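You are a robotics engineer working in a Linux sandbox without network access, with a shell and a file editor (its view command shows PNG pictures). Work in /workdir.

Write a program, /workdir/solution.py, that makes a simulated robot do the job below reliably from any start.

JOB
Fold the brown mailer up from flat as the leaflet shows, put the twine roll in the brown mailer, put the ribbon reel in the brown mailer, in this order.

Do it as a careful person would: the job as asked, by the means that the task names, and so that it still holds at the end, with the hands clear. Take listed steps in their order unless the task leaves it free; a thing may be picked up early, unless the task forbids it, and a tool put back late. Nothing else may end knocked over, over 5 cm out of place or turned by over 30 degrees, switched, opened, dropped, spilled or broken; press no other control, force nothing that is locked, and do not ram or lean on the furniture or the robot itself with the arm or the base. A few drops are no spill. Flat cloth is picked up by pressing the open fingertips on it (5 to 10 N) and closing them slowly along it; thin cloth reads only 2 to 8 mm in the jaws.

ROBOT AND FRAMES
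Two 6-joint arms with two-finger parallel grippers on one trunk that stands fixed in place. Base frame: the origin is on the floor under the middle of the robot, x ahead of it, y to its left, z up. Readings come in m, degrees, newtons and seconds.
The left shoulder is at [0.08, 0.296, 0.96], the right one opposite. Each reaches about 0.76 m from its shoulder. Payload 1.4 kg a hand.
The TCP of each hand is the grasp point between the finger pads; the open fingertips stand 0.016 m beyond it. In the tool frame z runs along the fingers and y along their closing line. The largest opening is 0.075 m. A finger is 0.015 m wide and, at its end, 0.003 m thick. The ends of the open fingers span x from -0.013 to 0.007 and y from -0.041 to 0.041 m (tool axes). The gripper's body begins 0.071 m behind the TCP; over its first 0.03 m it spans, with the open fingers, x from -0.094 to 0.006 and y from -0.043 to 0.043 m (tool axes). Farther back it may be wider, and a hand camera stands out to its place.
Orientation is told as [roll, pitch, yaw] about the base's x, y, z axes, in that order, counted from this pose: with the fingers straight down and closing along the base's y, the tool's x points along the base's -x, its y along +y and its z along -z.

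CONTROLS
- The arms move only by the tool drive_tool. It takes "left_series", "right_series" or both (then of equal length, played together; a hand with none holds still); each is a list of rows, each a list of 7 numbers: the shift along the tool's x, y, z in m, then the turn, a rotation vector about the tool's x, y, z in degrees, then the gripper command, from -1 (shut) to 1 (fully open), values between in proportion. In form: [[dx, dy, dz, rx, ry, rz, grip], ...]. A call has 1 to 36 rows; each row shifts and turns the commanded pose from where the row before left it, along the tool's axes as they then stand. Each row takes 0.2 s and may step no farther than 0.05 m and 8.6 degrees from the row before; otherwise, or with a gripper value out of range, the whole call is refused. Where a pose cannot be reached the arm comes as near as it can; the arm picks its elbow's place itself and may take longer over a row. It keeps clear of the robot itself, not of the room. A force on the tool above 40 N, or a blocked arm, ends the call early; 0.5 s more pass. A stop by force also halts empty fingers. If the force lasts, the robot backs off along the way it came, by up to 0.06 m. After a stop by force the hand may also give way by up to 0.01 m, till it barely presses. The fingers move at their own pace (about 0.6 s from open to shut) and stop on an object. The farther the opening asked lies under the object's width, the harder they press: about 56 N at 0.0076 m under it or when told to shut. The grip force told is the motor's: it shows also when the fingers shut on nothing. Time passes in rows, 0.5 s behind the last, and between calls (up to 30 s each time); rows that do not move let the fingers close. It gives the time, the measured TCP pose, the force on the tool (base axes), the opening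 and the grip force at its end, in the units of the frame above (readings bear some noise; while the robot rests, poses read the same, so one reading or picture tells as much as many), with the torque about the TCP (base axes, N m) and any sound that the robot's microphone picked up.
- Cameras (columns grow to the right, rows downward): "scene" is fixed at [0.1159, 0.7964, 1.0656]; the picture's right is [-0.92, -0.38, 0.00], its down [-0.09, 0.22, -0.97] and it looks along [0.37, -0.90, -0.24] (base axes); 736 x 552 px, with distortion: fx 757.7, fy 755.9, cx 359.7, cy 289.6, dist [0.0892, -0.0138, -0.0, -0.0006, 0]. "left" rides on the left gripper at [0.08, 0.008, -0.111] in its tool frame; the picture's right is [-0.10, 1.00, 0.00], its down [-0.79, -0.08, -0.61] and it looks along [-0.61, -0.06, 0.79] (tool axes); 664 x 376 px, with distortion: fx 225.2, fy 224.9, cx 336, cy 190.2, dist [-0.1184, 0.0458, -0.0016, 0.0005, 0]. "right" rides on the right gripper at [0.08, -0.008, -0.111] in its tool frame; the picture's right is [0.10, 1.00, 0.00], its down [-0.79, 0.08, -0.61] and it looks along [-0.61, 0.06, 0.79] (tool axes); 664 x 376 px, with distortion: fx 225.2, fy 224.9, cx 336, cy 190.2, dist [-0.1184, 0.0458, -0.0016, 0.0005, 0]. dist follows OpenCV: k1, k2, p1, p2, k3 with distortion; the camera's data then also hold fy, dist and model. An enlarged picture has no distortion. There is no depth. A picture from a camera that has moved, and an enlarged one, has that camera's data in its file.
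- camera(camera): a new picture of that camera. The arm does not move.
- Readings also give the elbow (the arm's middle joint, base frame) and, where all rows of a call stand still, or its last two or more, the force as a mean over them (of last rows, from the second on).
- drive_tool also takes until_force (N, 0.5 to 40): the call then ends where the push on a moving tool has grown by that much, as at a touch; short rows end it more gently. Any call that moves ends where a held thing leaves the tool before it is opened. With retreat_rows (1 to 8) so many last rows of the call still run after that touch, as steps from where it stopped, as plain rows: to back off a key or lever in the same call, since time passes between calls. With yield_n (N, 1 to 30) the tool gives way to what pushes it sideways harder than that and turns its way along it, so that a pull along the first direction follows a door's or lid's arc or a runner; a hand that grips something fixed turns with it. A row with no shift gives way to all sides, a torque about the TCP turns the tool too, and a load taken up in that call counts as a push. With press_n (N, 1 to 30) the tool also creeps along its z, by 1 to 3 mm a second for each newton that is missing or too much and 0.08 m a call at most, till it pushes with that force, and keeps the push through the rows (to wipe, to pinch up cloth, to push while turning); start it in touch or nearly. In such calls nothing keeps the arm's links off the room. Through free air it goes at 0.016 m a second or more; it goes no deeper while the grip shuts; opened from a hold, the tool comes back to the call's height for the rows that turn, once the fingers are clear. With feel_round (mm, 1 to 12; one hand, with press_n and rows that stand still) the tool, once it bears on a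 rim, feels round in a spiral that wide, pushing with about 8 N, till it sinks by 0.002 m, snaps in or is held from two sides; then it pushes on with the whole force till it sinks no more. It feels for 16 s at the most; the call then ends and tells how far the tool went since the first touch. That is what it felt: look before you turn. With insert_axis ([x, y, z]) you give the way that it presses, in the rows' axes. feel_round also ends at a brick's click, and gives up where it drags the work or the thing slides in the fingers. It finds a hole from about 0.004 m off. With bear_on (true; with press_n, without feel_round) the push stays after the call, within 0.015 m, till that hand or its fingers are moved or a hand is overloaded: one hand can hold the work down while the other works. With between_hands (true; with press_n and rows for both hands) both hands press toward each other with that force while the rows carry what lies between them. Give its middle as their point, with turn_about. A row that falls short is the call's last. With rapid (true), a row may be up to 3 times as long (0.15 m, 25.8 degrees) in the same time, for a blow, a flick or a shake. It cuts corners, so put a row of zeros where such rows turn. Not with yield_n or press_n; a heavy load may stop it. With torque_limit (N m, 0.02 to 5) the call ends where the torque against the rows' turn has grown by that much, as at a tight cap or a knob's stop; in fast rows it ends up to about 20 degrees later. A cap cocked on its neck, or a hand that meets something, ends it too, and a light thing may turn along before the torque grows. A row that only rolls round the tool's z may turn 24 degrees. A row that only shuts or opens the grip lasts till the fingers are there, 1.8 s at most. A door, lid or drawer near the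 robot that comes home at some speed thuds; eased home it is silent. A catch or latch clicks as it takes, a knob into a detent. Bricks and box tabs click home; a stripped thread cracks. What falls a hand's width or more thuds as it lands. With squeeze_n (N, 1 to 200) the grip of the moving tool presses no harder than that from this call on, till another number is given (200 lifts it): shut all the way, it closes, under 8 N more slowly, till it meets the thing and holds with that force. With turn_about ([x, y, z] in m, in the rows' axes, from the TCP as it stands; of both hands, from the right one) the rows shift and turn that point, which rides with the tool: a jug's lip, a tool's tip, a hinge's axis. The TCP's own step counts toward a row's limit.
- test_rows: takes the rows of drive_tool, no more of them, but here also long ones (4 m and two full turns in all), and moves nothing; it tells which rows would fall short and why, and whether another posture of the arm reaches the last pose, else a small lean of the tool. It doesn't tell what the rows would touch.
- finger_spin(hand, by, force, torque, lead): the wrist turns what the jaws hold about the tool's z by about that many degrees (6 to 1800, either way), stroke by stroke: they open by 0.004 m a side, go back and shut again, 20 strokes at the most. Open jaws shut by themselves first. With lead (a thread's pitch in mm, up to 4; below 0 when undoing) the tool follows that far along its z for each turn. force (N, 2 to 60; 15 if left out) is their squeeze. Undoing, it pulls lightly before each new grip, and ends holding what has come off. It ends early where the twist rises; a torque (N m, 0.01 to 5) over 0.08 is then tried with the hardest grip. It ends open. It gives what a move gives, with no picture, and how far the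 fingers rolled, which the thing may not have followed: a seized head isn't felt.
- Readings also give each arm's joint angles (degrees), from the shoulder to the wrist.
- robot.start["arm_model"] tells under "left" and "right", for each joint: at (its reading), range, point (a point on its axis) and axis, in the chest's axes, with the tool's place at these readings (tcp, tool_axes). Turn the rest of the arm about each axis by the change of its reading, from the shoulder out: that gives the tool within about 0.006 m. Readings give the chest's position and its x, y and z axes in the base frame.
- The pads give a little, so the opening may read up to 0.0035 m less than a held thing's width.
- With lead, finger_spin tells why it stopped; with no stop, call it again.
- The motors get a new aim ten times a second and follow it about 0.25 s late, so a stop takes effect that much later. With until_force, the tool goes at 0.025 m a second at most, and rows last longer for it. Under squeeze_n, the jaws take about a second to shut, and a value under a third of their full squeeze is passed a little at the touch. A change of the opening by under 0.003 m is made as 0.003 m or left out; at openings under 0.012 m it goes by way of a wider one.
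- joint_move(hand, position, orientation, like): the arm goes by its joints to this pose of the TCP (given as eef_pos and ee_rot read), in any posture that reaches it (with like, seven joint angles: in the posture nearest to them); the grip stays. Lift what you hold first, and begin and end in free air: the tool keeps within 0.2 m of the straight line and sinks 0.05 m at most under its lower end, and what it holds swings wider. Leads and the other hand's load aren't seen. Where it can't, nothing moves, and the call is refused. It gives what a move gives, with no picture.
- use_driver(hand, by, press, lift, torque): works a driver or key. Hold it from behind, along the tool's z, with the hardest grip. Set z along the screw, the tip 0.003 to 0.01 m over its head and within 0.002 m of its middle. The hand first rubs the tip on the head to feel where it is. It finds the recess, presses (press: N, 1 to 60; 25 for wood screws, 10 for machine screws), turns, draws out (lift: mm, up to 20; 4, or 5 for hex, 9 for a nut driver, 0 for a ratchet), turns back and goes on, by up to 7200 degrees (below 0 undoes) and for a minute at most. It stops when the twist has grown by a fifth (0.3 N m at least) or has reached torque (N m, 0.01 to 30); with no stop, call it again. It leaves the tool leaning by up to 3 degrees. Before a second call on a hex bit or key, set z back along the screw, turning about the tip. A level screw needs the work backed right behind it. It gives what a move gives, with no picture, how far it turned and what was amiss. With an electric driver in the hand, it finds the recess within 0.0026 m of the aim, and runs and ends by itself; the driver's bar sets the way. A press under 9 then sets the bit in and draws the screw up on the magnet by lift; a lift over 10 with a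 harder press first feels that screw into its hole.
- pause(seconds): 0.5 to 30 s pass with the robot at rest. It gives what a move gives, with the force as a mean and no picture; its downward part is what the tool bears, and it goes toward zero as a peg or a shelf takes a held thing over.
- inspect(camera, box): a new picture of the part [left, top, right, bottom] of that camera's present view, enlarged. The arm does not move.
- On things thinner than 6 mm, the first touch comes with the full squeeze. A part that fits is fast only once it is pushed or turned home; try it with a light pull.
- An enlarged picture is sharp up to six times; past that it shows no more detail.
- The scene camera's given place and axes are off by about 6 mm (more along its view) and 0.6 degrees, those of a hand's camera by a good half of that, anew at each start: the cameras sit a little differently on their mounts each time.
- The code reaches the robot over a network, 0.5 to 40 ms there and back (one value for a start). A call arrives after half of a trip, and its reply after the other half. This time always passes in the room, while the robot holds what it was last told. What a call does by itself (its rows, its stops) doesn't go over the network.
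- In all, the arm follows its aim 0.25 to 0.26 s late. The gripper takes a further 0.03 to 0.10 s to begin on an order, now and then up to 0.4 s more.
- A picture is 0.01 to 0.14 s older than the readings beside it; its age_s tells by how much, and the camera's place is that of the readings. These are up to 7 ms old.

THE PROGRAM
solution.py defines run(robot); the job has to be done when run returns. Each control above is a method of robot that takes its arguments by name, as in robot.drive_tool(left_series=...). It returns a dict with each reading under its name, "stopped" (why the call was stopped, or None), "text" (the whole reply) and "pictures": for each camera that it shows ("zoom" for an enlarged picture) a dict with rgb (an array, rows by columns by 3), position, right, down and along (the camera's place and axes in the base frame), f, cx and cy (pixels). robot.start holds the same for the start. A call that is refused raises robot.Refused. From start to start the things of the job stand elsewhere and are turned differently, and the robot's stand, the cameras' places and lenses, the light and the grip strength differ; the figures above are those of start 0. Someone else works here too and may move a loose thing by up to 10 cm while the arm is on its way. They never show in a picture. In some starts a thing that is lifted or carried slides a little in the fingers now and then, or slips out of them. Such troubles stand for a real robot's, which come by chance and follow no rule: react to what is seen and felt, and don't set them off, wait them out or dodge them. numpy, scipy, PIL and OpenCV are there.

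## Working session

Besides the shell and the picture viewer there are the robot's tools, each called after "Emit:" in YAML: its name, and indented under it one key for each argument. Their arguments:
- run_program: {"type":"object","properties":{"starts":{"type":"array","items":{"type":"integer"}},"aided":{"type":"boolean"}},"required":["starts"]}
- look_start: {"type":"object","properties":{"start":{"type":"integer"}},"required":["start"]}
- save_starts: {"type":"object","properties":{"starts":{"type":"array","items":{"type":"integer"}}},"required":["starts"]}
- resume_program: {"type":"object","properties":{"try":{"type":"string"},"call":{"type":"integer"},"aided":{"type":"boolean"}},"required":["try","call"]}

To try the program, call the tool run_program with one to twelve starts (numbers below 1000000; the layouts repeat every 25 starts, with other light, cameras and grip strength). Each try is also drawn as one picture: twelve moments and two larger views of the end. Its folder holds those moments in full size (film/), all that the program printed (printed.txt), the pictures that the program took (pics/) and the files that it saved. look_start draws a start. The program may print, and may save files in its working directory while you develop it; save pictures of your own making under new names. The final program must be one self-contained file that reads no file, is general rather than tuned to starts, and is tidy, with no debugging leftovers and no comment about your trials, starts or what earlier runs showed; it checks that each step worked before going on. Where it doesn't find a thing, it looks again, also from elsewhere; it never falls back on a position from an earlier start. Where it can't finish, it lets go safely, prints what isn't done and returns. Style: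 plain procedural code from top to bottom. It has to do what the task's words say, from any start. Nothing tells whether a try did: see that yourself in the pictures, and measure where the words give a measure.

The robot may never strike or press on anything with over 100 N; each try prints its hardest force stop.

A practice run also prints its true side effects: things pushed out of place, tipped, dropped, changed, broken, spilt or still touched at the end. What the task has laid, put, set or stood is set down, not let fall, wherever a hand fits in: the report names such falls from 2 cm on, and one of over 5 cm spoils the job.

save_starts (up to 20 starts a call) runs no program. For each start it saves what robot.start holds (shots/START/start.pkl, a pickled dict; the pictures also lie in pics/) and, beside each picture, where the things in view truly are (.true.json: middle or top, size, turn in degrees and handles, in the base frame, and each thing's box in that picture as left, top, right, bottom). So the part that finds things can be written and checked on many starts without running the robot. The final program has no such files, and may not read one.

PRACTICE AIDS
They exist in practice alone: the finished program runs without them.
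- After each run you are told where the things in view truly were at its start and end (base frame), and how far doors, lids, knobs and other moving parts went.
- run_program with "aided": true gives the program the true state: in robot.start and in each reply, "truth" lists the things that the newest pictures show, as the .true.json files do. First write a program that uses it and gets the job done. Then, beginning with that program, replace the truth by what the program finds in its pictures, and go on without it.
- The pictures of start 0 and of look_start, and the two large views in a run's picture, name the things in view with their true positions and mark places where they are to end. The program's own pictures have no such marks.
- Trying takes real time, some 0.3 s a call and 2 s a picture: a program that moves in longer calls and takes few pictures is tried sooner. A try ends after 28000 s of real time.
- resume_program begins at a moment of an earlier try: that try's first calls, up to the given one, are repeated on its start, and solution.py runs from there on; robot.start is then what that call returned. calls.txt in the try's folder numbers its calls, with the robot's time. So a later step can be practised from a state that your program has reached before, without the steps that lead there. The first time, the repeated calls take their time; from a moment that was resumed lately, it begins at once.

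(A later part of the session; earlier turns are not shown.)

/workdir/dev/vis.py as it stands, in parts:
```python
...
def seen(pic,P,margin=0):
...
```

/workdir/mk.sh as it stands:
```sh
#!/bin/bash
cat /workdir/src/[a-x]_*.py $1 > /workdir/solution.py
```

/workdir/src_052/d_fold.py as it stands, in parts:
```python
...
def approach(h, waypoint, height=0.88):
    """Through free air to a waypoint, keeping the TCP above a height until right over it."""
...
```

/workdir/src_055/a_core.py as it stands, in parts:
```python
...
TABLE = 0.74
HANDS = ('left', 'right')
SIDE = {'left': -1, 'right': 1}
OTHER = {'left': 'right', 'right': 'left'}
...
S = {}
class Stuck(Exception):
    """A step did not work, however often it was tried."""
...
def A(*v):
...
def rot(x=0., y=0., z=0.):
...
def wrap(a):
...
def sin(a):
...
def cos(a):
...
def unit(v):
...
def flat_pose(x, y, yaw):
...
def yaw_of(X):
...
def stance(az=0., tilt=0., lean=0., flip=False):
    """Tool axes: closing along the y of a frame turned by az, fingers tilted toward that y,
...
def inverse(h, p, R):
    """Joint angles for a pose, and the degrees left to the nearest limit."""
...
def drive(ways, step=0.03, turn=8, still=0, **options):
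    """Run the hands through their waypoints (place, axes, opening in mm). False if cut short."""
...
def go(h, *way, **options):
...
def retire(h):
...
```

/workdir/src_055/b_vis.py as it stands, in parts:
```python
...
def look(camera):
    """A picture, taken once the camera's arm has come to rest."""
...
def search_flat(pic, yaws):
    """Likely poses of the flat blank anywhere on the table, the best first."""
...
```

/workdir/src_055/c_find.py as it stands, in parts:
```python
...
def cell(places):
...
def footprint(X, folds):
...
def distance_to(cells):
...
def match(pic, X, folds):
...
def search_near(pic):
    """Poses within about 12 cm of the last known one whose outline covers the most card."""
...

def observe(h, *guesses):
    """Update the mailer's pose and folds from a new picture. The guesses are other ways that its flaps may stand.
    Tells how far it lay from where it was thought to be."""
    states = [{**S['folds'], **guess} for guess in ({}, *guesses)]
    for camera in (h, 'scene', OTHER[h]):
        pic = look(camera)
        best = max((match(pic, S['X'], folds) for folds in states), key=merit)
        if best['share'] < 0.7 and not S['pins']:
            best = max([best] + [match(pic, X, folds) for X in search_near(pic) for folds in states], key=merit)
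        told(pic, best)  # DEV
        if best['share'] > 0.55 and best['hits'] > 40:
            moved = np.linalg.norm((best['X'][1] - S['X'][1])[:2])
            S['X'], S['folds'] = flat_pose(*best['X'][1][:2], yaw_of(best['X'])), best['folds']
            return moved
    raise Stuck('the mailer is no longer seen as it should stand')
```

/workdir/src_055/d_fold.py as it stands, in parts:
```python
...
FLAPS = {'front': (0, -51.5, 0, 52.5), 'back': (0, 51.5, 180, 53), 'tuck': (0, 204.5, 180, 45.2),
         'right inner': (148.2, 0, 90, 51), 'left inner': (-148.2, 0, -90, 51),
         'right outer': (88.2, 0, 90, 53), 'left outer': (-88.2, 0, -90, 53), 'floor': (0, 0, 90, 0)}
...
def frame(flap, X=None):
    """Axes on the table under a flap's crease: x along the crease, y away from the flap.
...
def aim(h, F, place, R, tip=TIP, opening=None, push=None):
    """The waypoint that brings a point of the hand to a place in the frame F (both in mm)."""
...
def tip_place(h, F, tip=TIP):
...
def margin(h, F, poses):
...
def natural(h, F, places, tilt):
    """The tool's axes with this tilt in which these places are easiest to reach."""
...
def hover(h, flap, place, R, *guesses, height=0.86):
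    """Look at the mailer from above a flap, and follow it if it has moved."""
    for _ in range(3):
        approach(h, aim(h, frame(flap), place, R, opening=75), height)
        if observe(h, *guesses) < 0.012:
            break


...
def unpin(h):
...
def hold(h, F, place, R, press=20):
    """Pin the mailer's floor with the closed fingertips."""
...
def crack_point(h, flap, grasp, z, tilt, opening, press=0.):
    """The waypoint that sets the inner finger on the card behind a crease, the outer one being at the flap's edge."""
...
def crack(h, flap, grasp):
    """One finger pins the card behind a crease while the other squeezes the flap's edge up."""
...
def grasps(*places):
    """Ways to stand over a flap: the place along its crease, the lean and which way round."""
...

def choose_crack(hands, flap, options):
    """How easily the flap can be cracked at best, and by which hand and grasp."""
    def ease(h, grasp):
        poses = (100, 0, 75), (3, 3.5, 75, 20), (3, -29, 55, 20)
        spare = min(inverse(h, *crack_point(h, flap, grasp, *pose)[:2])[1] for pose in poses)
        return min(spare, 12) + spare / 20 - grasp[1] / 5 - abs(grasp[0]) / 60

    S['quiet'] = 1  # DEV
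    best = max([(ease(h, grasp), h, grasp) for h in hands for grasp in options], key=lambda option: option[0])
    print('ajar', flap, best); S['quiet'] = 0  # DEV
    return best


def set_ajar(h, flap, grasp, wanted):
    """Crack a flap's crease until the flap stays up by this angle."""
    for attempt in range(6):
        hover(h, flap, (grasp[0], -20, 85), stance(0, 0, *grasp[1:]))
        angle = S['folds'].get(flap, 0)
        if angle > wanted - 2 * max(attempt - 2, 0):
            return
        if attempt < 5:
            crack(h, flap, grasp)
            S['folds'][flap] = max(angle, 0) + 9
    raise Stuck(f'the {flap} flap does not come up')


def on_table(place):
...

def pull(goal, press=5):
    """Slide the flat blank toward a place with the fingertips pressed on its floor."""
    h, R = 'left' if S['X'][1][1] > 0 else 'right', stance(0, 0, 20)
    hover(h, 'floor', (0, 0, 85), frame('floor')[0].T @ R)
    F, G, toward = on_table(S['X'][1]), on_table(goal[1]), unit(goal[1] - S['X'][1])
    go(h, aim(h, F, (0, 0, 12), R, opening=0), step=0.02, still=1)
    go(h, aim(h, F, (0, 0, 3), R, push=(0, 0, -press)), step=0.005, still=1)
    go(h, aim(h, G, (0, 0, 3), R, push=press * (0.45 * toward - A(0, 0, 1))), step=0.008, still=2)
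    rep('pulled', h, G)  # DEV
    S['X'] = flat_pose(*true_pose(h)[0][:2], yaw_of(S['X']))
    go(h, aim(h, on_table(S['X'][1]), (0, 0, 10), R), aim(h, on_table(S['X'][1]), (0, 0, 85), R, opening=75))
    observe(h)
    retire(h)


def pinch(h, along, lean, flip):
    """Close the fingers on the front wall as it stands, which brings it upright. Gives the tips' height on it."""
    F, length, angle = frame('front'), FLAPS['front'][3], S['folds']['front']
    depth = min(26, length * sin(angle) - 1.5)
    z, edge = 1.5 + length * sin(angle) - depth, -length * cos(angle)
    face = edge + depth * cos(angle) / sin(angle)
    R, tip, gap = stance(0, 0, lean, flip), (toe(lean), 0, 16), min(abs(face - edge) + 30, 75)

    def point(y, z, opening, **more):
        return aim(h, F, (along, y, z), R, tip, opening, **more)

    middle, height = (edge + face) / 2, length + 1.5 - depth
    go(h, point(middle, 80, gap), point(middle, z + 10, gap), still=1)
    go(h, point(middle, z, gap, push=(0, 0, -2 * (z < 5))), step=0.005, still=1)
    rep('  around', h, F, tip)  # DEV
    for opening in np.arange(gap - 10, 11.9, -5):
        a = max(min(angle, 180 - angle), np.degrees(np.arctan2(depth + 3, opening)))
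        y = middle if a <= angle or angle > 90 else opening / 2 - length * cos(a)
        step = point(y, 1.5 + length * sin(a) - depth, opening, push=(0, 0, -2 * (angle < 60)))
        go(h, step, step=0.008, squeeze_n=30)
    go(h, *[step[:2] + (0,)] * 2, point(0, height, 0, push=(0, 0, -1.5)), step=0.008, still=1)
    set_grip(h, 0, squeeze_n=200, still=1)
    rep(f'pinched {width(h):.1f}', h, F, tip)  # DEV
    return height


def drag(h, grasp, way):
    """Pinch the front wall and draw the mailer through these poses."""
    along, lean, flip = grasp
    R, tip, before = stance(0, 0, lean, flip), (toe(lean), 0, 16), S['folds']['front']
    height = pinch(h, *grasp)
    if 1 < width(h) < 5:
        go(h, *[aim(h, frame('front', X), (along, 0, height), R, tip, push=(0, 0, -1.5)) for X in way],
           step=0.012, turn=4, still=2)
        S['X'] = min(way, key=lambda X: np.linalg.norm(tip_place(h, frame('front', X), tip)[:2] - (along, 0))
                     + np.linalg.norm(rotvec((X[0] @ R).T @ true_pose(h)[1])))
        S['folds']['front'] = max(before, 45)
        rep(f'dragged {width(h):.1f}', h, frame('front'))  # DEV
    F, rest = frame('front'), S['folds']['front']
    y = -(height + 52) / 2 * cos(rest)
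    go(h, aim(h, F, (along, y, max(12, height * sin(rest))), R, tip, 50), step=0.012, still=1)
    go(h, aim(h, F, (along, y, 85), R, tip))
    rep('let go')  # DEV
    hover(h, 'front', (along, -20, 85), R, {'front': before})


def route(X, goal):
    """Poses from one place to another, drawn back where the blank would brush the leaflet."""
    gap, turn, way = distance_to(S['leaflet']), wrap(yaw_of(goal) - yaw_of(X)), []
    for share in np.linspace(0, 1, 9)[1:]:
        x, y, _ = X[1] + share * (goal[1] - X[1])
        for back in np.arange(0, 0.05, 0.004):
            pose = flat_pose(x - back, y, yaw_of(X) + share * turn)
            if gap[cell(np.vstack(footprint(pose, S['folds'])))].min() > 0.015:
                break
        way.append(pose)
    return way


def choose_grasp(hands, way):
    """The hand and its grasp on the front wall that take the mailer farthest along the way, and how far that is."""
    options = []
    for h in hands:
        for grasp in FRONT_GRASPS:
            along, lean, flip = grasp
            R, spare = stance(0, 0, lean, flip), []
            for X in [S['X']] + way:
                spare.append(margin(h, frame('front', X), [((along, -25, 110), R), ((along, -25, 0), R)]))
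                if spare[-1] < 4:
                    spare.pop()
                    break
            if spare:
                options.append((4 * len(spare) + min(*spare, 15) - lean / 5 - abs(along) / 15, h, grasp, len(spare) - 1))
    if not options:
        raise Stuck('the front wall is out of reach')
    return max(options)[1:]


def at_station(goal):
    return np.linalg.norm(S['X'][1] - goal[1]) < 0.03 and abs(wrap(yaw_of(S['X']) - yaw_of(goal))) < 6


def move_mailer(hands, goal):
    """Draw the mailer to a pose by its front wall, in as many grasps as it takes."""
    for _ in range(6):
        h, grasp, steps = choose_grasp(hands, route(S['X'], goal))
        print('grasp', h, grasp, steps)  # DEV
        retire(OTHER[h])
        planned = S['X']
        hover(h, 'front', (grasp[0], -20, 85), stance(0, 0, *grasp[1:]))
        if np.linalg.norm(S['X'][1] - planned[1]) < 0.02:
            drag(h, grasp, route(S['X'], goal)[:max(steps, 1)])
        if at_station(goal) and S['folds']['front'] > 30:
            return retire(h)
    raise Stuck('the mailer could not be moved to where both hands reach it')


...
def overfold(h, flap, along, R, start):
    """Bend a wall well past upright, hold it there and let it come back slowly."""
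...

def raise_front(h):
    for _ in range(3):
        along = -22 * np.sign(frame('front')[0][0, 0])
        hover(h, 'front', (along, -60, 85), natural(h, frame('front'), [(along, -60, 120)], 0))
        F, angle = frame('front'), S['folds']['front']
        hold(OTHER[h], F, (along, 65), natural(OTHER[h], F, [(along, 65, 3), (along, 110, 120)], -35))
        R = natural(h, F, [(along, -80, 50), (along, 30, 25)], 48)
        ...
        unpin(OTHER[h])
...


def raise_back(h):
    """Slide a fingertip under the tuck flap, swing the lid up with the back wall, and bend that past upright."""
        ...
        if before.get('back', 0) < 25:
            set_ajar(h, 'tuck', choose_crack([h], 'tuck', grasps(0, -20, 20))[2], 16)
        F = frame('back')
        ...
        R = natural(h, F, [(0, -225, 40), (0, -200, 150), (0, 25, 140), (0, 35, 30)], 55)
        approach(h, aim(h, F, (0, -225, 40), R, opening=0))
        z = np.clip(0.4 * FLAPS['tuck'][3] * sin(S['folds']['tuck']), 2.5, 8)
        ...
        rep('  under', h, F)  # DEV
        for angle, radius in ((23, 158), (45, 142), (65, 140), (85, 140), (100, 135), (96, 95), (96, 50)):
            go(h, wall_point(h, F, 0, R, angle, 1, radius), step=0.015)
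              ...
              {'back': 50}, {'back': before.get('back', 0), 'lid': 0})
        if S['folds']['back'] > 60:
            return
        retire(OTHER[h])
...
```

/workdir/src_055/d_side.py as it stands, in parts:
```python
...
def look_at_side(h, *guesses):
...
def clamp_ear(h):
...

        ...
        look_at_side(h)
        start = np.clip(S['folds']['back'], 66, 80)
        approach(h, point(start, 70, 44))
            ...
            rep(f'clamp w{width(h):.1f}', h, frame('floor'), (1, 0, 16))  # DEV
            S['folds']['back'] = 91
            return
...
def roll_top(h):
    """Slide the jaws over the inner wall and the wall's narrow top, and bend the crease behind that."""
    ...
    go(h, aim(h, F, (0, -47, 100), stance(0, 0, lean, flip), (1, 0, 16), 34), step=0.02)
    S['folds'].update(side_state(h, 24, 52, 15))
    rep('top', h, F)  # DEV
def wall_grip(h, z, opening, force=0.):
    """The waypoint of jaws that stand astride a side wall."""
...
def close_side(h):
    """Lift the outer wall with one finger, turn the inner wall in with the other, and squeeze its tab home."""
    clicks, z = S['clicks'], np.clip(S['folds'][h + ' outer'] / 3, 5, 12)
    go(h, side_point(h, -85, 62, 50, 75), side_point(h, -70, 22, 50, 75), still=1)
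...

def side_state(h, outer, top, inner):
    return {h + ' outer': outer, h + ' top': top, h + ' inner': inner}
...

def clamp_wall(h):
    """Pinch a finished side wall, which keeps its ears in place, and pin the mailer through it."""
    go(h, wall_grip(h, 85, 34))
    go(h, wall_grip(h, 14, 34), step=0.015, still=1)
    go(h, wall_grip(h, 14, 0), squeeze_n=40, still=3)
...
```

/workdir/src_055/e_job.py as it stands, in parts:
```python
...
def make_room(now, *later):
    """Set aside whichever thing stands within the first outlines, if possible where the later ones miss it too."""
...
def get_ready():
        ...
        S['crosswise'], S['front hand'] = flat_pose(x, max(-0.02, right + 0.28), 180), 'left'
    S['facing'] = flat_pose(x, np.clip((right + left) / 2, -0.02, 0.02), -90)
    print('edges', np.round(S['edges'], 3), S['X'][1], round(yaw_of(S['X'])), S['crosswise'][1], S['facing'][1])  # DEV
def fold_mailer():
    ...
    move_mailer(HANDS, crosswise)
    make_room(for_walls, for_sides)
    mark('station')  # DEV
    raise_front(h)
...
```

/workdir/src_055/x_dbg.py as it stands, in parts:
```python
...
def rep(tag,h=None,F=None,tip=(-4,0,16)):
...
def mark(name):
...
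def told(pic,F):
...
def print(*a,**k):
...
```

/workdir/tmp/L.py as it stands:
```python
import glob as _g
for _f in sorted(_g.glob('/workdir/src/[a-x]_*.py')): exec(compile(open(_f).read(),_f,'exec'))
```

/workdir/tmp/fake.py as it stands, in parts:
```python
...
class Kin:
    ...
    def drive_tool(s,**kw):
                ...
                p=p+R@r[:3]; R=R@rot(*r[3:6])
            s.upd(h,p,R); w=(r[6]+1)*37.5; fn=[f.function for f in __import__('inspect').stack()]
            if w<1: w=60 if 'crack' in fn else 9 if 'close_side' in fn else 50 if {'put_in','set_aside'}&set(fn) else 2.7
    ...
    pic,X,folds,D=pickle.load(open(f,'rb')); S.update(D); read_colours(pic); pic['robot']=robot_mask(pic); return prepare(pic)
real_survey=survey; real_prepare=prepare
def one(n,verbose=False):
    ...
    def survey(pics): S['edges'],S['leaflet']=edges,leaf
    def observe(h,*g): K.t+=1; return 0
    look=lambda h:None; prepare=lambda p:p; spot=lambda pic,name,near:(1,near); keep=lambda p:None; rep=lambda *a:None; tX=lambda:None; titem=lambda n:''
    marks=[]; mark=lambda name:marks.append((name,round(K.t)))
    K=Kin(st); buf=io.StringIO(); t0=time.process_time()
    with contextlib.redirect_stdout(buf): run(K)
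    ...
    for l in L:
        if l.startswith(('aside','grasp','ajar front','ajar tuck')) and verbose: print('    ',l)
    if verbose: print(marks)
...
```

```bash
cd /workdir && cat > tmp/ed.py <<'E'
def sub(path, old, new, cnt=1):
    s=open(path).read(); assert s.count(old)>=1, (path, old[:60]); open(path,'w').write(s.replace(old,new) if cnt==0 else s.replace(old,new,cnt))
def between(path, a, b, new):
    s=open(path).read(); assert a in s,(path,a); i=s.index(a); j=s.index(b,i) if b else len(s); open(path,'w').write(s[:i]+new+s[j:])
E
diff -r src src_055 && python3 - <<'E'
exec(open('tmp/ed.py').read())
f='src/c_find.py'
between(f,'def observe(h, *guesses):',None,'''def observe(h, *guesses):
    """Update the mailer's pose from a new picture, and note how its flaps are seen to stand.
    The guesses are other ways that they may stand. Tells how far it lay from where it was thought to be."""
    states = [{**S['folds'], **guess} for guess in ({}, *guesses)]
    for camera in (h, 'scene', OTHER[h]):
        pic = look(camera)
        best = max((match(pic, S['X'], folds) for folds in states), key=merit)
        if best['share'] < 0.7 and not S['pins']:
            poses = search_near(pic) if S['folds'] else search_flat(pic, range(0, 360, 4))
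            best = max([best] + [match(pic, X, folds) for X in poses for folds in states], key=merit)
        told(pic, best)  # DEV
        if best['share'] > 0.55 and best['hits'] > 40:
            moved = np.linalg.norm((best['X'][1] - S['X'][1])[:2])
            S['X'], S['seen'] = flat_pose(*best['X'][1][:2], yaw_of(best['X'])), best['folds']
            return moved
    raise Stuck('the mailer is no longer seen as it should stand')


def adopt(*flaps):
    """Take these flaps to stand as they were last seen. Gives the first one's angle."""
    S['folds'].update({flap: S['seen'][flap] for flap in flaps if flap in S['seen']})
    return S['folds'].get(flaps[0], 0)
''')
f='src/d_fold.py'
sub(f,"        angle = S['folds'].get(flap, 0)\n","        angle = adopt(flap)\n")
between(f,'def pull(goal, press=5):','def pinch(h, along','''def route(X, goal, steps=8):
    """Poses from one place to another, drawn back where the blank would brush the leaflet."""
    gap, turn, way = distance_to(S['leaflet']), wrap(yaw_of(goal) - yaw_of(X)), []
    for share in np.linspace(0, 1, steps + 1)[1:]:
        x, y, _ = X[1] + share * (goal[1] - X[1])
        for back in np.arange(0, 0.05, 0.004):
            pose = flat_pose(x - back, y, yaw_of(X) + share * turn)
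            if gap[cell(np.vstack(footprint(pose, S['folds'])))].min() > 0.015:
                break
        way.append(pose)
    return way


def at_station(goal):
    return np.linalg.norm(S['X'][1] - goal[1]) < 0.025 and abs(wrap(yaw_of(S['X']) - yaw_of(goal))) < 6


def under(X, spot):
    return on_table(X[1] + X[0] @ spot)


def plan_slide(way):
    """How many steps of the way both hands can slide the blank, and each one's spot on it and its axes for that."""
    plans = []
    for line in range(-40, 41, 10):
        poses = [X for X in [S['X']] + way if abs(line + wrap(yaw_of(X) - yaw_of(S['X']))) < 42]
        choice = {}
        for h in HANDS:
            spot, options = A(0, 0.015, 0) - SIDE[h] * 0.095 * S['X'][0].T @ A(-sin(line), cos(line), 0), []
            for tilt, lean in ((0, 0), (5, 12), (10, 25), (20, 35), (28, 42)):
                R, count = stance(0, SIDE[h] * tilt, lean), 0
                while count < len(poses) and margin(h, under(poses[count], spot), [((0, 0, z), R) for z in (85, -40)]) > 6:
                    count += 1
                options.append((count - lean / 30, count, (spot, R)))
            choice[h] = max(options, key=lambda option: option[0])
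        merits, counts, _ = zip(*choice.values())
        plans.append((min(merits) + sum(merits) / 100 - abs(line) / 100, min(counts) - 1, {h: choice[h][2] for h in HANDS}))
    return max(plans, key=lambda plan: plan[0])[1:]


def slide(goal, press=12):
    """Press the fingertips of both hands on the flat blank and slide it toward a pose."""
    steps, spots = plan_slide(route(S['X'], goal))
    print('slide', steps, [(np.round(spot[:2] * 1000), np.round(R[:, 2], 2)) for spot, R in spots.values()])  # DEV
    if steps < 1:
        raise Stuck('the mailer is out of reach')

    def tips(X):
        return {h: under(X, spots[h][0])[1] for h in HANDS}

    def bear(stops, z, force=0., opening=0, **options):
        """Through stops, each with both tips' places and the places that they are drawn toward."""
        return drive({h: [aim(h, on_table(at[h]), (0, 0, z), spots[h][1], opening=opening,
                              push=force * (0.45 * unit(toward[h] - at[h]) - A(0, 0, 1))) for at, toward in stops]
                      for h in HANDS}, **options)

    for h in HANDS:
        approach(h, aim(h, under(S['X'], spots[h][0]), (0, 0, 85), spots[h][1], opening=75))
    if observe('left' if S['X'][1][1] > 0 else 'right') > 0.02:
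        return [retire(h) for h in HANDS]
    way = [tips(X) for X in [S['X']] + route(S['X'], goal, 24)]
    ahead = way[1:] + [{h: 2 * way[-1][h] - way[-2][h] for h in HANDS}]
    stops = list(zip(way, ahead))[:3 * steps + 1]
    bear([(way[0], way[0])], 12, step=0.02, still=1)
    bear([(way[0], way[0])], 3, 3, step=0.005)
    bear([(way[0], way[0])], 3, press, step=0.012, still=1)
    rep('  pressed', 'left', on_table(way[0]['left'])); rep('  ', 'right', on_table(way[0]['right']))  # DEV
    bear(stops[:1], 3, press, step=0.012)
    bear(stops[1:], 3, press, step=0.05, still=3)
    rep('  slid', 'left', on_table(stops[-1][0]['left'])); rep('  ', 'right', on_table(stops[-1][0]['right']))  # DEV
    now = {h: A(*tip_place(h, on_table((0, 0)))[:2] / 1000, TABLE) for h in HANDS}
    across, before = now['left'] - now['right'], way[0]['left'] - way[0]['right']
    R = rot(z=np.degrees(np.arctan2(across[1], across[0]) - np.arctan2(before[1], before[0]))) @ S['X'][0]
    S['X'] = R, (now['left'] + now['right']) / 2 - R @ A(0, 0.015, 0)
    bear([(now, now)], 3, press, step=0.012)
    bear([(now, now)], 10, step=0.012)
    bear([(now, now)], 85, opening=75)
    rep('  lifted')  # DEV
    observe('left' if S['X'][1][1] > 0 else 'right')


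def slide_to(goal):
    for _ in range(8):
        if at_station(goal):
            return
        slide(goal)
    raise Stuck('the mailer could not be slid to where both hands reach it')


''')
s=open(f).read()
i=s.rindex('def route(X, goal):'); j=s.index('def choose_grasp'); s=s[:i]+s[j:]
i=s.rindex('def at_station(goal):'); j=s.index('def move_mailer'); s=s[:i]+s[j:]
open(f,'w').write(s)
sub(f,"    hover(h, 'front', (along, -20, 85), R, {'front': before})\n","    hover(h, 'front', (along, -20, 85), R)\n    adopt('front')\n")
between(f,'def raise_front(h):','def raise_back(h):','''def slip_under(h, F, flap, along, edge, R):
    """Run the closed fingertips along the table, in under the raised edge of a flap."""
    z = np.clip(0.4 * FLAPS[flap][3] * sin(S['folds'][flap]), 4, 8)
    approach(h, aim(h, F, (along, edge - 27, 40), R, opening=0))
    go(h, aim(h, F, (along, edge - 17, z + 8), R), still=1)
    go(h, aim(h, F, (along, edge - 14, z), R), step=0.004)
    go(h, aim(h, F, (along, edge + 10, z + 1), R), step=0.01)
    rep('  under', h, F)  # DEV


def raise_front(h):
    for _ in range(3):
        along = -26 * np.sign(frame('front')[0][0, 0])
        set_ajar(h, 'front', choose_crack(h, 'front', grasps(along, 2 * along)), 15)
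        F, angle = frame('front'), S['folds']['front']
        retire(h)
        hold(OTHER[h], F, (along, 65), natural(OTHER[h], F, [(along, 65, 3), (along, 110, 120)], -35))
        R = natural(h, F, [(along, -80, 50), (along, 30, 25)], 48)
        slip_under(h, F, 'front', along, -52.5, R)
        overfold(h, 'front', along, R, max(angle, 25))
        unpin(OTHER[h])
        S['folds']['front'] = 80
        hover(h, 'front', (along, -90, 85), natural(h, F, [(along, -90, 120)], 0), {'front': angle})
        if adopt('front') > 66:
            return retire(h)
    raise Stuck('the front wall does not stay up')


''')
between(f,"        approach(h, aim(h, F, (0, -225, 40), R, opening=0))","        for angle, radius in ((23","""        slip_under(h, F, 'tuck', 0, -198, R)
        go(h, aim(h, F, (0, -172, 22), R), step=0.01)
""")
sub(f,"choose_crack([h], 'tuck', grasps(0, -20, 20))[2]","choose_crack(h, 'tuck', grasps(0, -20, 20))")
sub(f,"        if S['folds']['back'] > 60:\n","        if adopt('back', 'lid', 'tuck') > 60:\n")
between(f,'def choose_crack(','def set_ajar','''def choose_crack(h, flap, options):
    """The grasp with which the flap is easiest to crack."""
    def ease(grasp):
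        poses = (100, 0, 75), (3, 3.5, 75, 20), (3, -29, 55, 20)
        spare = min(inverse(h, *crack_point(h, flap, grasp, *pose)[:2])[1] for pose in poses)
        return min(spare, 12) + spare / 20 - grasp[1] / 5 - abs(grasp[0]) / 60

    S['quiet'] = 1  # DEV
    print('ajar', flap, max(options, key=ease), round(max(map(ease, options))))  # DEV
    best = max(options, key=ease)
    S['quiet'] = 0  # DEV
    return best


''')
f='src/d_side.py'
sub(f,"        start = np.clip(S['folds']['back'], 66, 80)","        start = np.clip(S['seen']['back'], 66, 80)")
sub(f,"S['folds']['back'] = 91","S['folds']['back'] = 86")
sub(f,"side_state(h, 24, 52, 15)","side_state(h, 14, 52, 15)")
sub(f,"np.clip(S['folds'][h + ' outer'] / 3, 5, 12)","np.clip(S['seen'][h + ' outer'] / 3, 5, 12)")
between(f,'def side_state(h','def clamp_wall','''def seat(h):
    """Lay the closed fingers across the top of a side wall and press its tab down into the slot."""
    F, R = frame(h + ' outer'), stance(0, 55, 28, h == 'left')

    def point(z, force=0.):
        return aim(h, F, (-8 * SIDE[h], 19, z), R, (1, 0, 16), 0, (0, 0, -force))

    go(h, point(90), point(66), still=1)
    go(h, point(54, 2), step=0.005)
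    rep('  on top', h, F, (1, 0, 16))  # DEV
    for force in (8, 16):
        go(h, point(53, force), step=0.01, still=2)
        rep(f'  seat {force}', h, F, (1, 0, 16))  # DEV
    go(h, point(54), step=0.012)
    go(h, point(90))


def side_state(h, outer, top, inner):
    return {h + ' outer': outer, h + ' top': top, h + ' inner': inner}


def fold_side(h):
    look_at_side(h)
    roll_top(h)
    for _ in range(2):
        look_at_side(h)
        close_side(h)
        S['folds'].update(side_state(h, 90, 85, 95))
        look_at_side(h, side_state(h, 53, 45, 65), side_state(h, 14, 52, 20))
        if S['seen'][h + ' outer'] > 75:
            seat(h)
            rep('seated')  # DEV
            return
        adopt(h + ' outer', h + ' top', h + ' inner')
    raise Stuck(f'the tab of the {h} wall is not in its slot')


''')
sub(f,"    go(h, wall_grip(h, 85, 34))\n","    go(h, wall_grip(h, 90, 34))\n")
f='src/e_job.py'
between(f,"    for _ in range(3):\n        if choose_crack","    make_room(for_walls, for_sides)\n","""    make_room([shape for X in [S['X']] + route(S['X'], crosswise) for shape in footprint(X, {})], for_walls, for_sides)
    mark('room')  # DEV
    slide_to(crosswise)
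    for hand in HANDS:
        retire(hand)
""")
sub(f,"S['facing'] = flat_pose(x, np.clip","S['facing'] = flat_pose(max(x, 0.42), np.clip")
sub('tmp/fake.py',"def observe(h,*g): K.t+=1; return 0","def observe(h,*g): K.t+=1; S['seen']=dict(S['folds']); return 0")
sub('tmp/fake.py',"('aside','grasp',","('aside','grasp','slide',")
E
time python3 tmp/fake.py "range(25)" v 2>&1 | cut -c1-150 | grep -v "^\[(\|aside\|grasp" | head -150
```

```text
< truncated: earlier output is in /tmp/bash_jobs.1000/b6646109b17e/stdout >
   slide 8 [(array([ 27., 106.]), array([ 0.,  0., -1.])), (array([-27., -76.]), array([ 0.,  0., -1.]))]
     slide 8 [(array([-23., 107.]), array([ 0.,  0., -1.])), (array([ 23., -77.]), array([ 0.,  0., -1.]))]
     slide 8 [(array([ 23., 107.]), array([ 0.,  0., -1.])), (array([-23., -77.]), array([ 0.,  0., -1.]))]
     slide 8 [(array([-22., 107.]), array([ 0.,  0., -1.])), (array([ 22., -77.]), array([ 0.,  0., -1.]))]
     slide 8 [(array([ 22., 107.]), array([ 0.,  0., -1.])), (array([-22., -77.]), array([ 0.,  0., -1.]))]
   BAD left -1 [24.0, 64.0, 29.0, 87.0, 90.0, 24.0] [0.48, 0.09, 0.88] ['approach', 'slide', 'slide_to']
   BAD right -99 [31.0, 72.0, 14.0, 94.0, 90.0, 31.0] [0.46, -0.04, 0.88] ['approach', 'slide', 'slide_to']
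#11 [0.358, -0.084] -109.0 [ 0.26  0.64 -0.4   0.36] t 321 calls 126 cpu 23 Stopped, because the mailer could not be slid to where both hands reac
     slide 8 [(array([-49., -66.]), array([ 0.,  0., -1.])), (array([49., 96.]), array([ 0.,  0., -1.]))]
     slide 8 [(array([ 21., -78.]), array([ 0.,  0., -1.])), (array([-21., 108.]), array([ 0.,  0., -1.]))]
     slide 8 [(array([-28., -76.]), array([ 0.,  0., -1.])), (array([ 28., 106.]), array([ 0.,  0., -1.]))]
     slide 8 [(array([ 30., -75.]), array([ 0.,  0., -1.])), (array([-30., 105.]), array([ 0.,  0., -1.]))]
     slide 8 [(array([-31., -75.]), array([ 0.,  0., -1.])), (array([ 31., 105.]), array([ 0.,  0., -1.]))]
     slide 8 [(array([ 32., -75.]), array([ 0.,  0., -1.])), (array([-32., 105.]), array([ 0.,  0., -1.]))]
     slide 8 [(array([-30., -75.]), array([ 0.,  0., -1.])), (array([ 30., 105.]), array([ 0.,  0., -1.]))]
     slide 8 [(array([ 29., -76.]), array([ 0.,  0., -1.])), (array([-29., 106.]), array([ 0.,  0., -1.]))]
   BAD left -99 [28.0, 77.0, 12.0, 90.0, 90.0, 28.0] [0.48, 0.05, 0.84] ['bear', 'slide', 'slide_to']
   BAD left -99 [28.0, 76.0, 7.0, 97.0, 90.0, 28.0] [0.48, 0.05, 0.88] ['approach', 'slide', 'slide_to']
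#12 [0.514, 0.12] 52.0 [ 0.3   0.74 -0.3   0.47] t 320 calls 115 cpu 26 Stopped, because the mailer could not be slid to where both hands reac
     slide 8 [(array([50., 96.]), array([ 0.21, -0.09, -0.97])), (array([-50., -66.]), array([ 0.42,  0.16, -0.89]))]
     slide 8 [(array([-13., 109.]), array([ 0.,  0., -1.])), (array([ 13., -79.]), array([ 0.,  0., -1.]))]
     slide 8 [(array([  4., 110.]), array([ 0.,  0., -1.])), (array([ -4., -80.]), array([ 0.21,  0.09, -0.97]))]
     slide 8 [(array([-13., 109.]), array([ 0.,  0., -1.])), (array([ 13., -79.]), array([ 0.,  0., -1.]))]
     slide 8 [(array([  2., 110.]), array([ 0.,  0., -1.])), (array([ -2., -80.]), array([ 0.21,  0.09, -0.97]))]
     slide 8 [(array([-11., 109.]), array([ 0.,  0., -1.])), (array([ 11., -79.]), array([ 0.,  0., -1.]))]
     slide 8 [(array([  1., 110.]), array([ 0.,  0., -1.])), (array([ -1., -80.]), array([ 0.21,  0.09, -0.97]))]
     slide 8 [(array([-10., 109.]), array([ 0.,  0., -1.])), (array([ 10., -79.]), array([ 0.,  0., -1.]))]
   BAD right -3 [37.0, 23.0, 146.0, -4.0, 98.0, 37.0] [0.27, -0.14, 0.73] ['bear', 'slide', 'slide_to']
   BAD right -99 [27.0, 78.0, 6.0, 95.0, 90.0, 27.0] [0.49, -0.06, 0.86] ['retire', 'let_go', 'run']
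#13 [0.419, 0.014] -22.0 [ 0.24  0.66 -0.33  0.42] t 299 calls 114 cpu 22 Stopped, because the mailer could not be slid to where both hands reac
     slide 8 [(array([-36., 103.]), array([ 0.,  0., -1.])), (array([ 36., -73.]), array([ 0.,  0., -1.]))]
     slide 8 [(array([ 21., 108.]), array([ 0.,  0., -1.])), (array([-21., -78.]), array([ 0.,  0., -1.]))]
     slide 8 [(array([-12., 109.]), array([ 0.,  0., -1.])), (array([ 12., -79.]), array([ 0.,  0., -1.]))]
     slide 8 [(array([ 16., 109.]), array([ 0.,  0., -1.])), (array([-16., -79.]), array([ 0.,  0., -1.]))]
     slide 8 [(array([-11., 109.]), array([ 0.,  0., -1.])), (array([ 11., -79.]), array([ 0.,  0., -1.]))]
     slide 8 [(array([ 15., 109.]), array([ 0.,  0., -1.])), (array([-15., -79.]), array([ 0.,  0., -1.]))]
Still running in the background as job /tmp/bash_jobs.1000/b6646109b17e (pid 8539).
```

```bash
cd /workdir && kill -- -$(cat /tmp/bash_jobs.1000/b6646109b17e/pid); python3 - <<'E'
exec(open('tmp/ed.py').read())
sub('tmp/fake.py',"real_survey=survey;","""real_command=command
def command(h,p,R,push=None,at=None):
    out=real_command(h,p,R,push,at); fn=[]; f=sys._getframe()
    while f: fn.append(f.f_code.co_name); f=f.f_back
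    if 'bear' in fn:
        q,m=inverse(h,*out)
        if m<0: S['robot'].r.bad.append((h,round(m),np.round(q).tolist(),np.round(out[0],2).tolist(),['pushed']))
        return p,R
    return out
def stack_names():
    fn=[]; f=sys._getframe(1)
    while f: fn.append(f.f_code.co_name); f=f.f_back
    return fn
real_survey=survey;""")
sub('tmp/fake.py',"fn=[f.function for f in __import__('inspect').stack()]","fn=stack_names()")
sub('tmp/fake.py',"    K=Kin(st);","    if os.environ.get('UPTO'):\n        def mark(name):\n            if name==os.environ['UPTO']: raise Stuck('upto')\n    K=Kin(st);")
E
(UPTO=front timeout 550 python3 tmp/fake.py "range(0,13)" v > tmp/f1.txt 2>&1 & UPTO=front timeout 550 python3 tmp/fake.py "range(13,25)" v > tmp/f2.txt 2>&1; wait); cat tmp/f1.txt tmp/f2.txt | grep -v "^\[\|aside\|grasp" | sed 's/array//g; s/Stopped, because upto.*//; s/  */ /g' | cut -c1-130
```

```text
#0 [0.504, 0.139] 169.0 [ 0.3 0.74 -0.3 0.48] t 165 calls 82 cpu 3 
 slide 8 [(([-15., -79.]), ([ 0.21, -0.09, -0.97])), (([ 15., 109.]), ([ 0.21, 0.09, -0.97]))]
 ajar front (np.float64(52.0), 12, 1) 10
#1 [0.451, -0.003] -104.0 [ 0.31 0.73 -0.35 0.4 ] t 166 calls 82 cpu 4 
 slide 8 [(([-56., -62.]), ([ 0.21, -0.09, -0.97])), (([56., 92.]), ([ 0.21, 0.09, -0.97]))]
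 ajar front (np.float64(52.0), 12, 1) 10
#2 [0.472, -0.096] -18.0 [ 0.27 0.69 -0.46 0.29] t 164 calls 82 cpu 4 
 slide 8 [(([-29., 105.]), ([ 0.21, -0.09, -0.97])), (([ 29., -75.]), ([ 0., 0., -1.]))]
 ajar front (np.float64(-26.0), 0, 0) 13
#3 [0.489, -0.023] -95.0 [ 0.34 0.76 -0.39 0.36] t 216 calls 107 cpu 7 
 slide 7 [(([-67., -52.]), ([ 0.21, -0.09, -0.97])), (([67., 82.]), ([ 0.42, 0.16, -0.89]))]
 slide 8 [(([ -1., -80.]), ([ 0., 0., -1.])), (([ 1., 110.]), ([ 0., 0., -1.]))]
 ajar front (np.float64(52.0), 12, 1) 10
#4 [0.484, 0.028] -81.0 [ 0.34 0.65 -0.34 0.42] t 180 calls 93 cpu 3 
 slide 8 [(([-62., 87.]), ([ 0.42, -0.16, -0.89])), (([ 62., -57.]), ([ 0.21, 0.09, -0.97]))]
 ajar front (np.float64(-52.0), 0, 0) 12
#5 [0.379, -0.084] -137.0 [ 0.24 0.66 -0.47 0.28] t 178 calls 93 cpu 3 
 slide 8 [(([-52., -65.]), ([ 0., 0., -1.])), (([52., 95.]), ([ 0., 0., -1.]))]
 ajar front (np.float64(26.0), 0, 1) 12
#6 [0.438, -0.144] -55.0 [ 0.28 0.7 -0.45 0.3 ] t 164 calls 82 cpu 3 
 slide 8 [(([-54., 93.]), ([ 0.42, -0.16, -0.89])), (([ 54., -63.]), ([ 0., 0., -1.]))]
 ajar front (np.float64(-26.0), 0, 0) 13
#7 [0.471, -0.063] -99.0 [ 0.33 0.75 -0.44 0.31] t 182 calls 93 cpu 4 
 slide 8 [(([-62., -57.]), ([ 0.21, -0.09, -0.97])), (([62., 87.]), ([ 0.21, 0.09, -0.97]))]
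 ajar front (np.float64(52.0), 12, 1) 10
#8 [0.399, -0.01] 32.0 [ 0.24 0.66 -0.35 0.4 ] t 162 calls 82 cpu 4 
 slide 8 [(([50., 96.]), ([ 0., 0., -1.])), (([-50., -66.]), ([ 0., 0., -1.]))]
 ajar front (np.float64(-26.0), 0, 0) 12
#9 [0.409, 0.026] -8.0 [ 0.29 0.71 -0.3 0.45] t 164 calls 82 cpu 4 
 slide 8 [(([-13., 109.]), ([ 0., 0., -1.])), (([ 13., -79.]), ([ 0., 0., -1.]))]
 ajar front (np.float64(-26.0), 12, 0) 10
#10 [0.405, 0.015] -76.0 [ 0.26 0.68 -0.31 0.44] t 179 calls 93 cpu 4 
 slide 8 [(([-56., 92.]), ([ 0., 0., -1.])), (([ 56., -62.]), ([ 0.21, 0.09, -0.97]))]
 ajar front (np.float64(-52.0), 0, 0) 12
 BAD left -1 [24.0, 64.0, 29.0, 87.0, 90.0, 24.0] [0.48, 0.09, 0.88] ['approach', 'slide', 'slide_to']
#11 [0.358, -0.084] -109.0 [ 0.26 0.64 -0.4 0.36] t 162 calls 81 cpu 3 
 slide 8 [(([-49., -66.]), ([ 0., 0., -1.])), (([49., 96.]), ([ 0., 0., -1.]))]
 ajar front (np.float64(52.0), 0, 1) 12
#12 [0.514, 0.12] 52.0 [ 0.3 0.74 -0.3 0.47] t 181 calls 93 cpu 4 
 slide 8 [(([50., 96.]), ([ 0.21, -0.09, -0.97])), (([-50., -66.]), ([ 0.42, 0.16, -0.89]))]
 ajar front (np.float64(-52.0), 12, 0) 10
#13 [0.419, 0.014] -22.0 [ 0.24 0.66 -0.33 0.42] t 179 calls 93 cpu 5 
 slide 8 [(([-36., 103.]), ([ 0., 0., -1.])), (([ 36., -73.]), ([ 0., 0., -1.]))]
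 ajar front (np.float64(-26.0), 0, 0) 12
#14 [0.449, 0.096] -106.0 [ 0.3 0.72 -0.28 0.47] t 166 calls 82 cpu 4 
 slide 8 [(([-53., -64.]), ([ 0.21, -0.09, -0.97])), (([53., 94.]), ([ 0.42, 0.16, -0.89]))]
 ajar front (np.float64(26.0), 12, 1) 10
#15 [0.435, -0.091] -114.0 [ 0.29 0.71 -0.45 0.3 ] t 181 calls 93 cpu 4 
 slide 8 [(([-56., -62.]), ([ 0.21, -0.09, -0.97])), (([56., 92.]), ([ 0., 0., -1.]))]
 ajar front (np.float64(26.0), 12, 1) 10
#16 [0.416, 0.137] 29.0 [ 0.24 0.69 -0.32 0.44] t 179 calls 93 cpu 4 
 slide 8 [(([46., 98.]), ([ 0., 0., -1.])), (([-46., -68.]), ([ 0.21, 0.09, -0.97]))]
 ajar front (np.float64(-26.0), 0, 0) 12
#17 [0.495, 0.081] -3.0 [ 0.25 0.71 -0.27 0.48] t 179 calls 93 cpu 4 
 slide 8 [(([ -5., 110.]), ([ 0., 0., -1.])), (([ 5., -80.]), ([ 0.21, 0.09, -0.97]))]
 ajar front (np.float64(-52.0), 0, 0) 12
 BAD right -1 [33.0, 64.0, 29.0, 74.0, 92.0, 33.0] [0.49, -0.0, 0.88] ['approach', 'slide', 'slide_to']
#18 [0.485, 0.187] 157.0 [ 0.28 0.68 -0.26 0.5 ] t 164 calls 82 cpu 5 
 slide 8 [(([-28., -76.]), ([ 0.21, -0.09, -0.97])), (([ 28., 106.]), ([ 0.21, 0.09, -0.97]))]
 ajar front (np.float64(26.0), 0, 1) 12
 BAD right -16 [47.0, 72.0, 14.0, 83.0, 95.0, 47.0] [0.41, 0.1, 0.88] ['approach', 'slide', 'slide_to']
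#19 [0.387, 0.114] 49.0 [ 0.24 0.66 -0.25 0.5 ] t 179 calls 93 cpu 4 
 slide 8 [(([60., 89.]), ([ 0., 0., -1.])), (([-60., -59.]), ([ 0., 0., -1.]))]
 ajar front (np.float64(-26.0), 0, 0) 12
#20 [0.365, -0.041] -126.0 [ 0.24 0.66 -0.42 0.33] t 180 calls 93 cpu 4 
 slide 8 [(([-53., -64.]), ([ 0., 0., -1.])), (([53., 94.]), ([ 0., 0., -1.]))]
 ajar front (np.float64(26.0), 0, 1) 12
#21 [0.521, -0.139] 114.0 [ 0.27 0.72 -0.41 0.34] t 166 calls 82 cpu 4 
 slide 8 [(([ 56., -62.]), ([ 0.57, -0.28, -0.77])), (([-56., 92.]), ([ 0., 0., -1.]))]
 ajar front (np.float64(52.0), 0, 1) 12
 BAD left -1 [41.0, 34.0, 141.0, -10.0, 97.0, 42.0] [0.27, 0.11, 0.7] ['pushed']
#22 [0.383, -0.053] -93.0 [ 0.24 0.66 -0.41 0.34] t 209 calls 107 cpu 6 
 slide 7 [(([-69., -50.]), ([ 0., 0., -1.])), (([69., 80.]), ([ 0., 0., -1.]))]
 slide 8 [(([-18., -78.]), ([ 0., 0., -1.])), (([ 18., 108.]), ([ 0., 0., -1.]))]
 ajar front (np.float64(26.0), 0, 1) 12
#23 [0.423, -0.119] 13.0 [ 0.26 0.63 -0.4 0.37] t 163 calls 82 cpu 4 
 slide 8 [(([ 21., 108.]), ([ 0., 0., -1.])), (([-21., -78.]), ([ 0., 0., -1.]))]
 ajar front (np.float64(-26.0), 0, 0) 13
#24 [0.401, 0.101] -169.0 [ 0.26 0.66 -0.31 0.44] t 162 calls 82 cpu 4 
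 slide 8 [(([-18., -78.]), ([ 0., 0., -1.])), (([ 18., 108.]), ([ 0., 0., -1.]))]
 ajar front (np.float64(52.0), 0, 1) 12bash: kill: (-8539) - No such process
```

```bash
cd /workdir && python3 - <<'E'
exec(open('tmp/ed.py').read())
sub('src/d_fold.py',"(0, 0, 85), spots[h][1], opening=75))\n","(0, 0, 85), spots[h][1], opening=75), 0.825)\n")
E
./mk.sh && timeout 300 python3 tmp/fake.py "[0,18]" 2>&1 | cut -c1-170
```

```text
#0 [0.504, 0.139] 169.0 [ 0.3   0.74 -0.3   0.48] t 798 calls 444 cpu 10 
#18 [0.485, 0.187] 157.0 [ 0.28  0.68 -0.26  0.5 ] t 779 calls 433 cpu 9 
```

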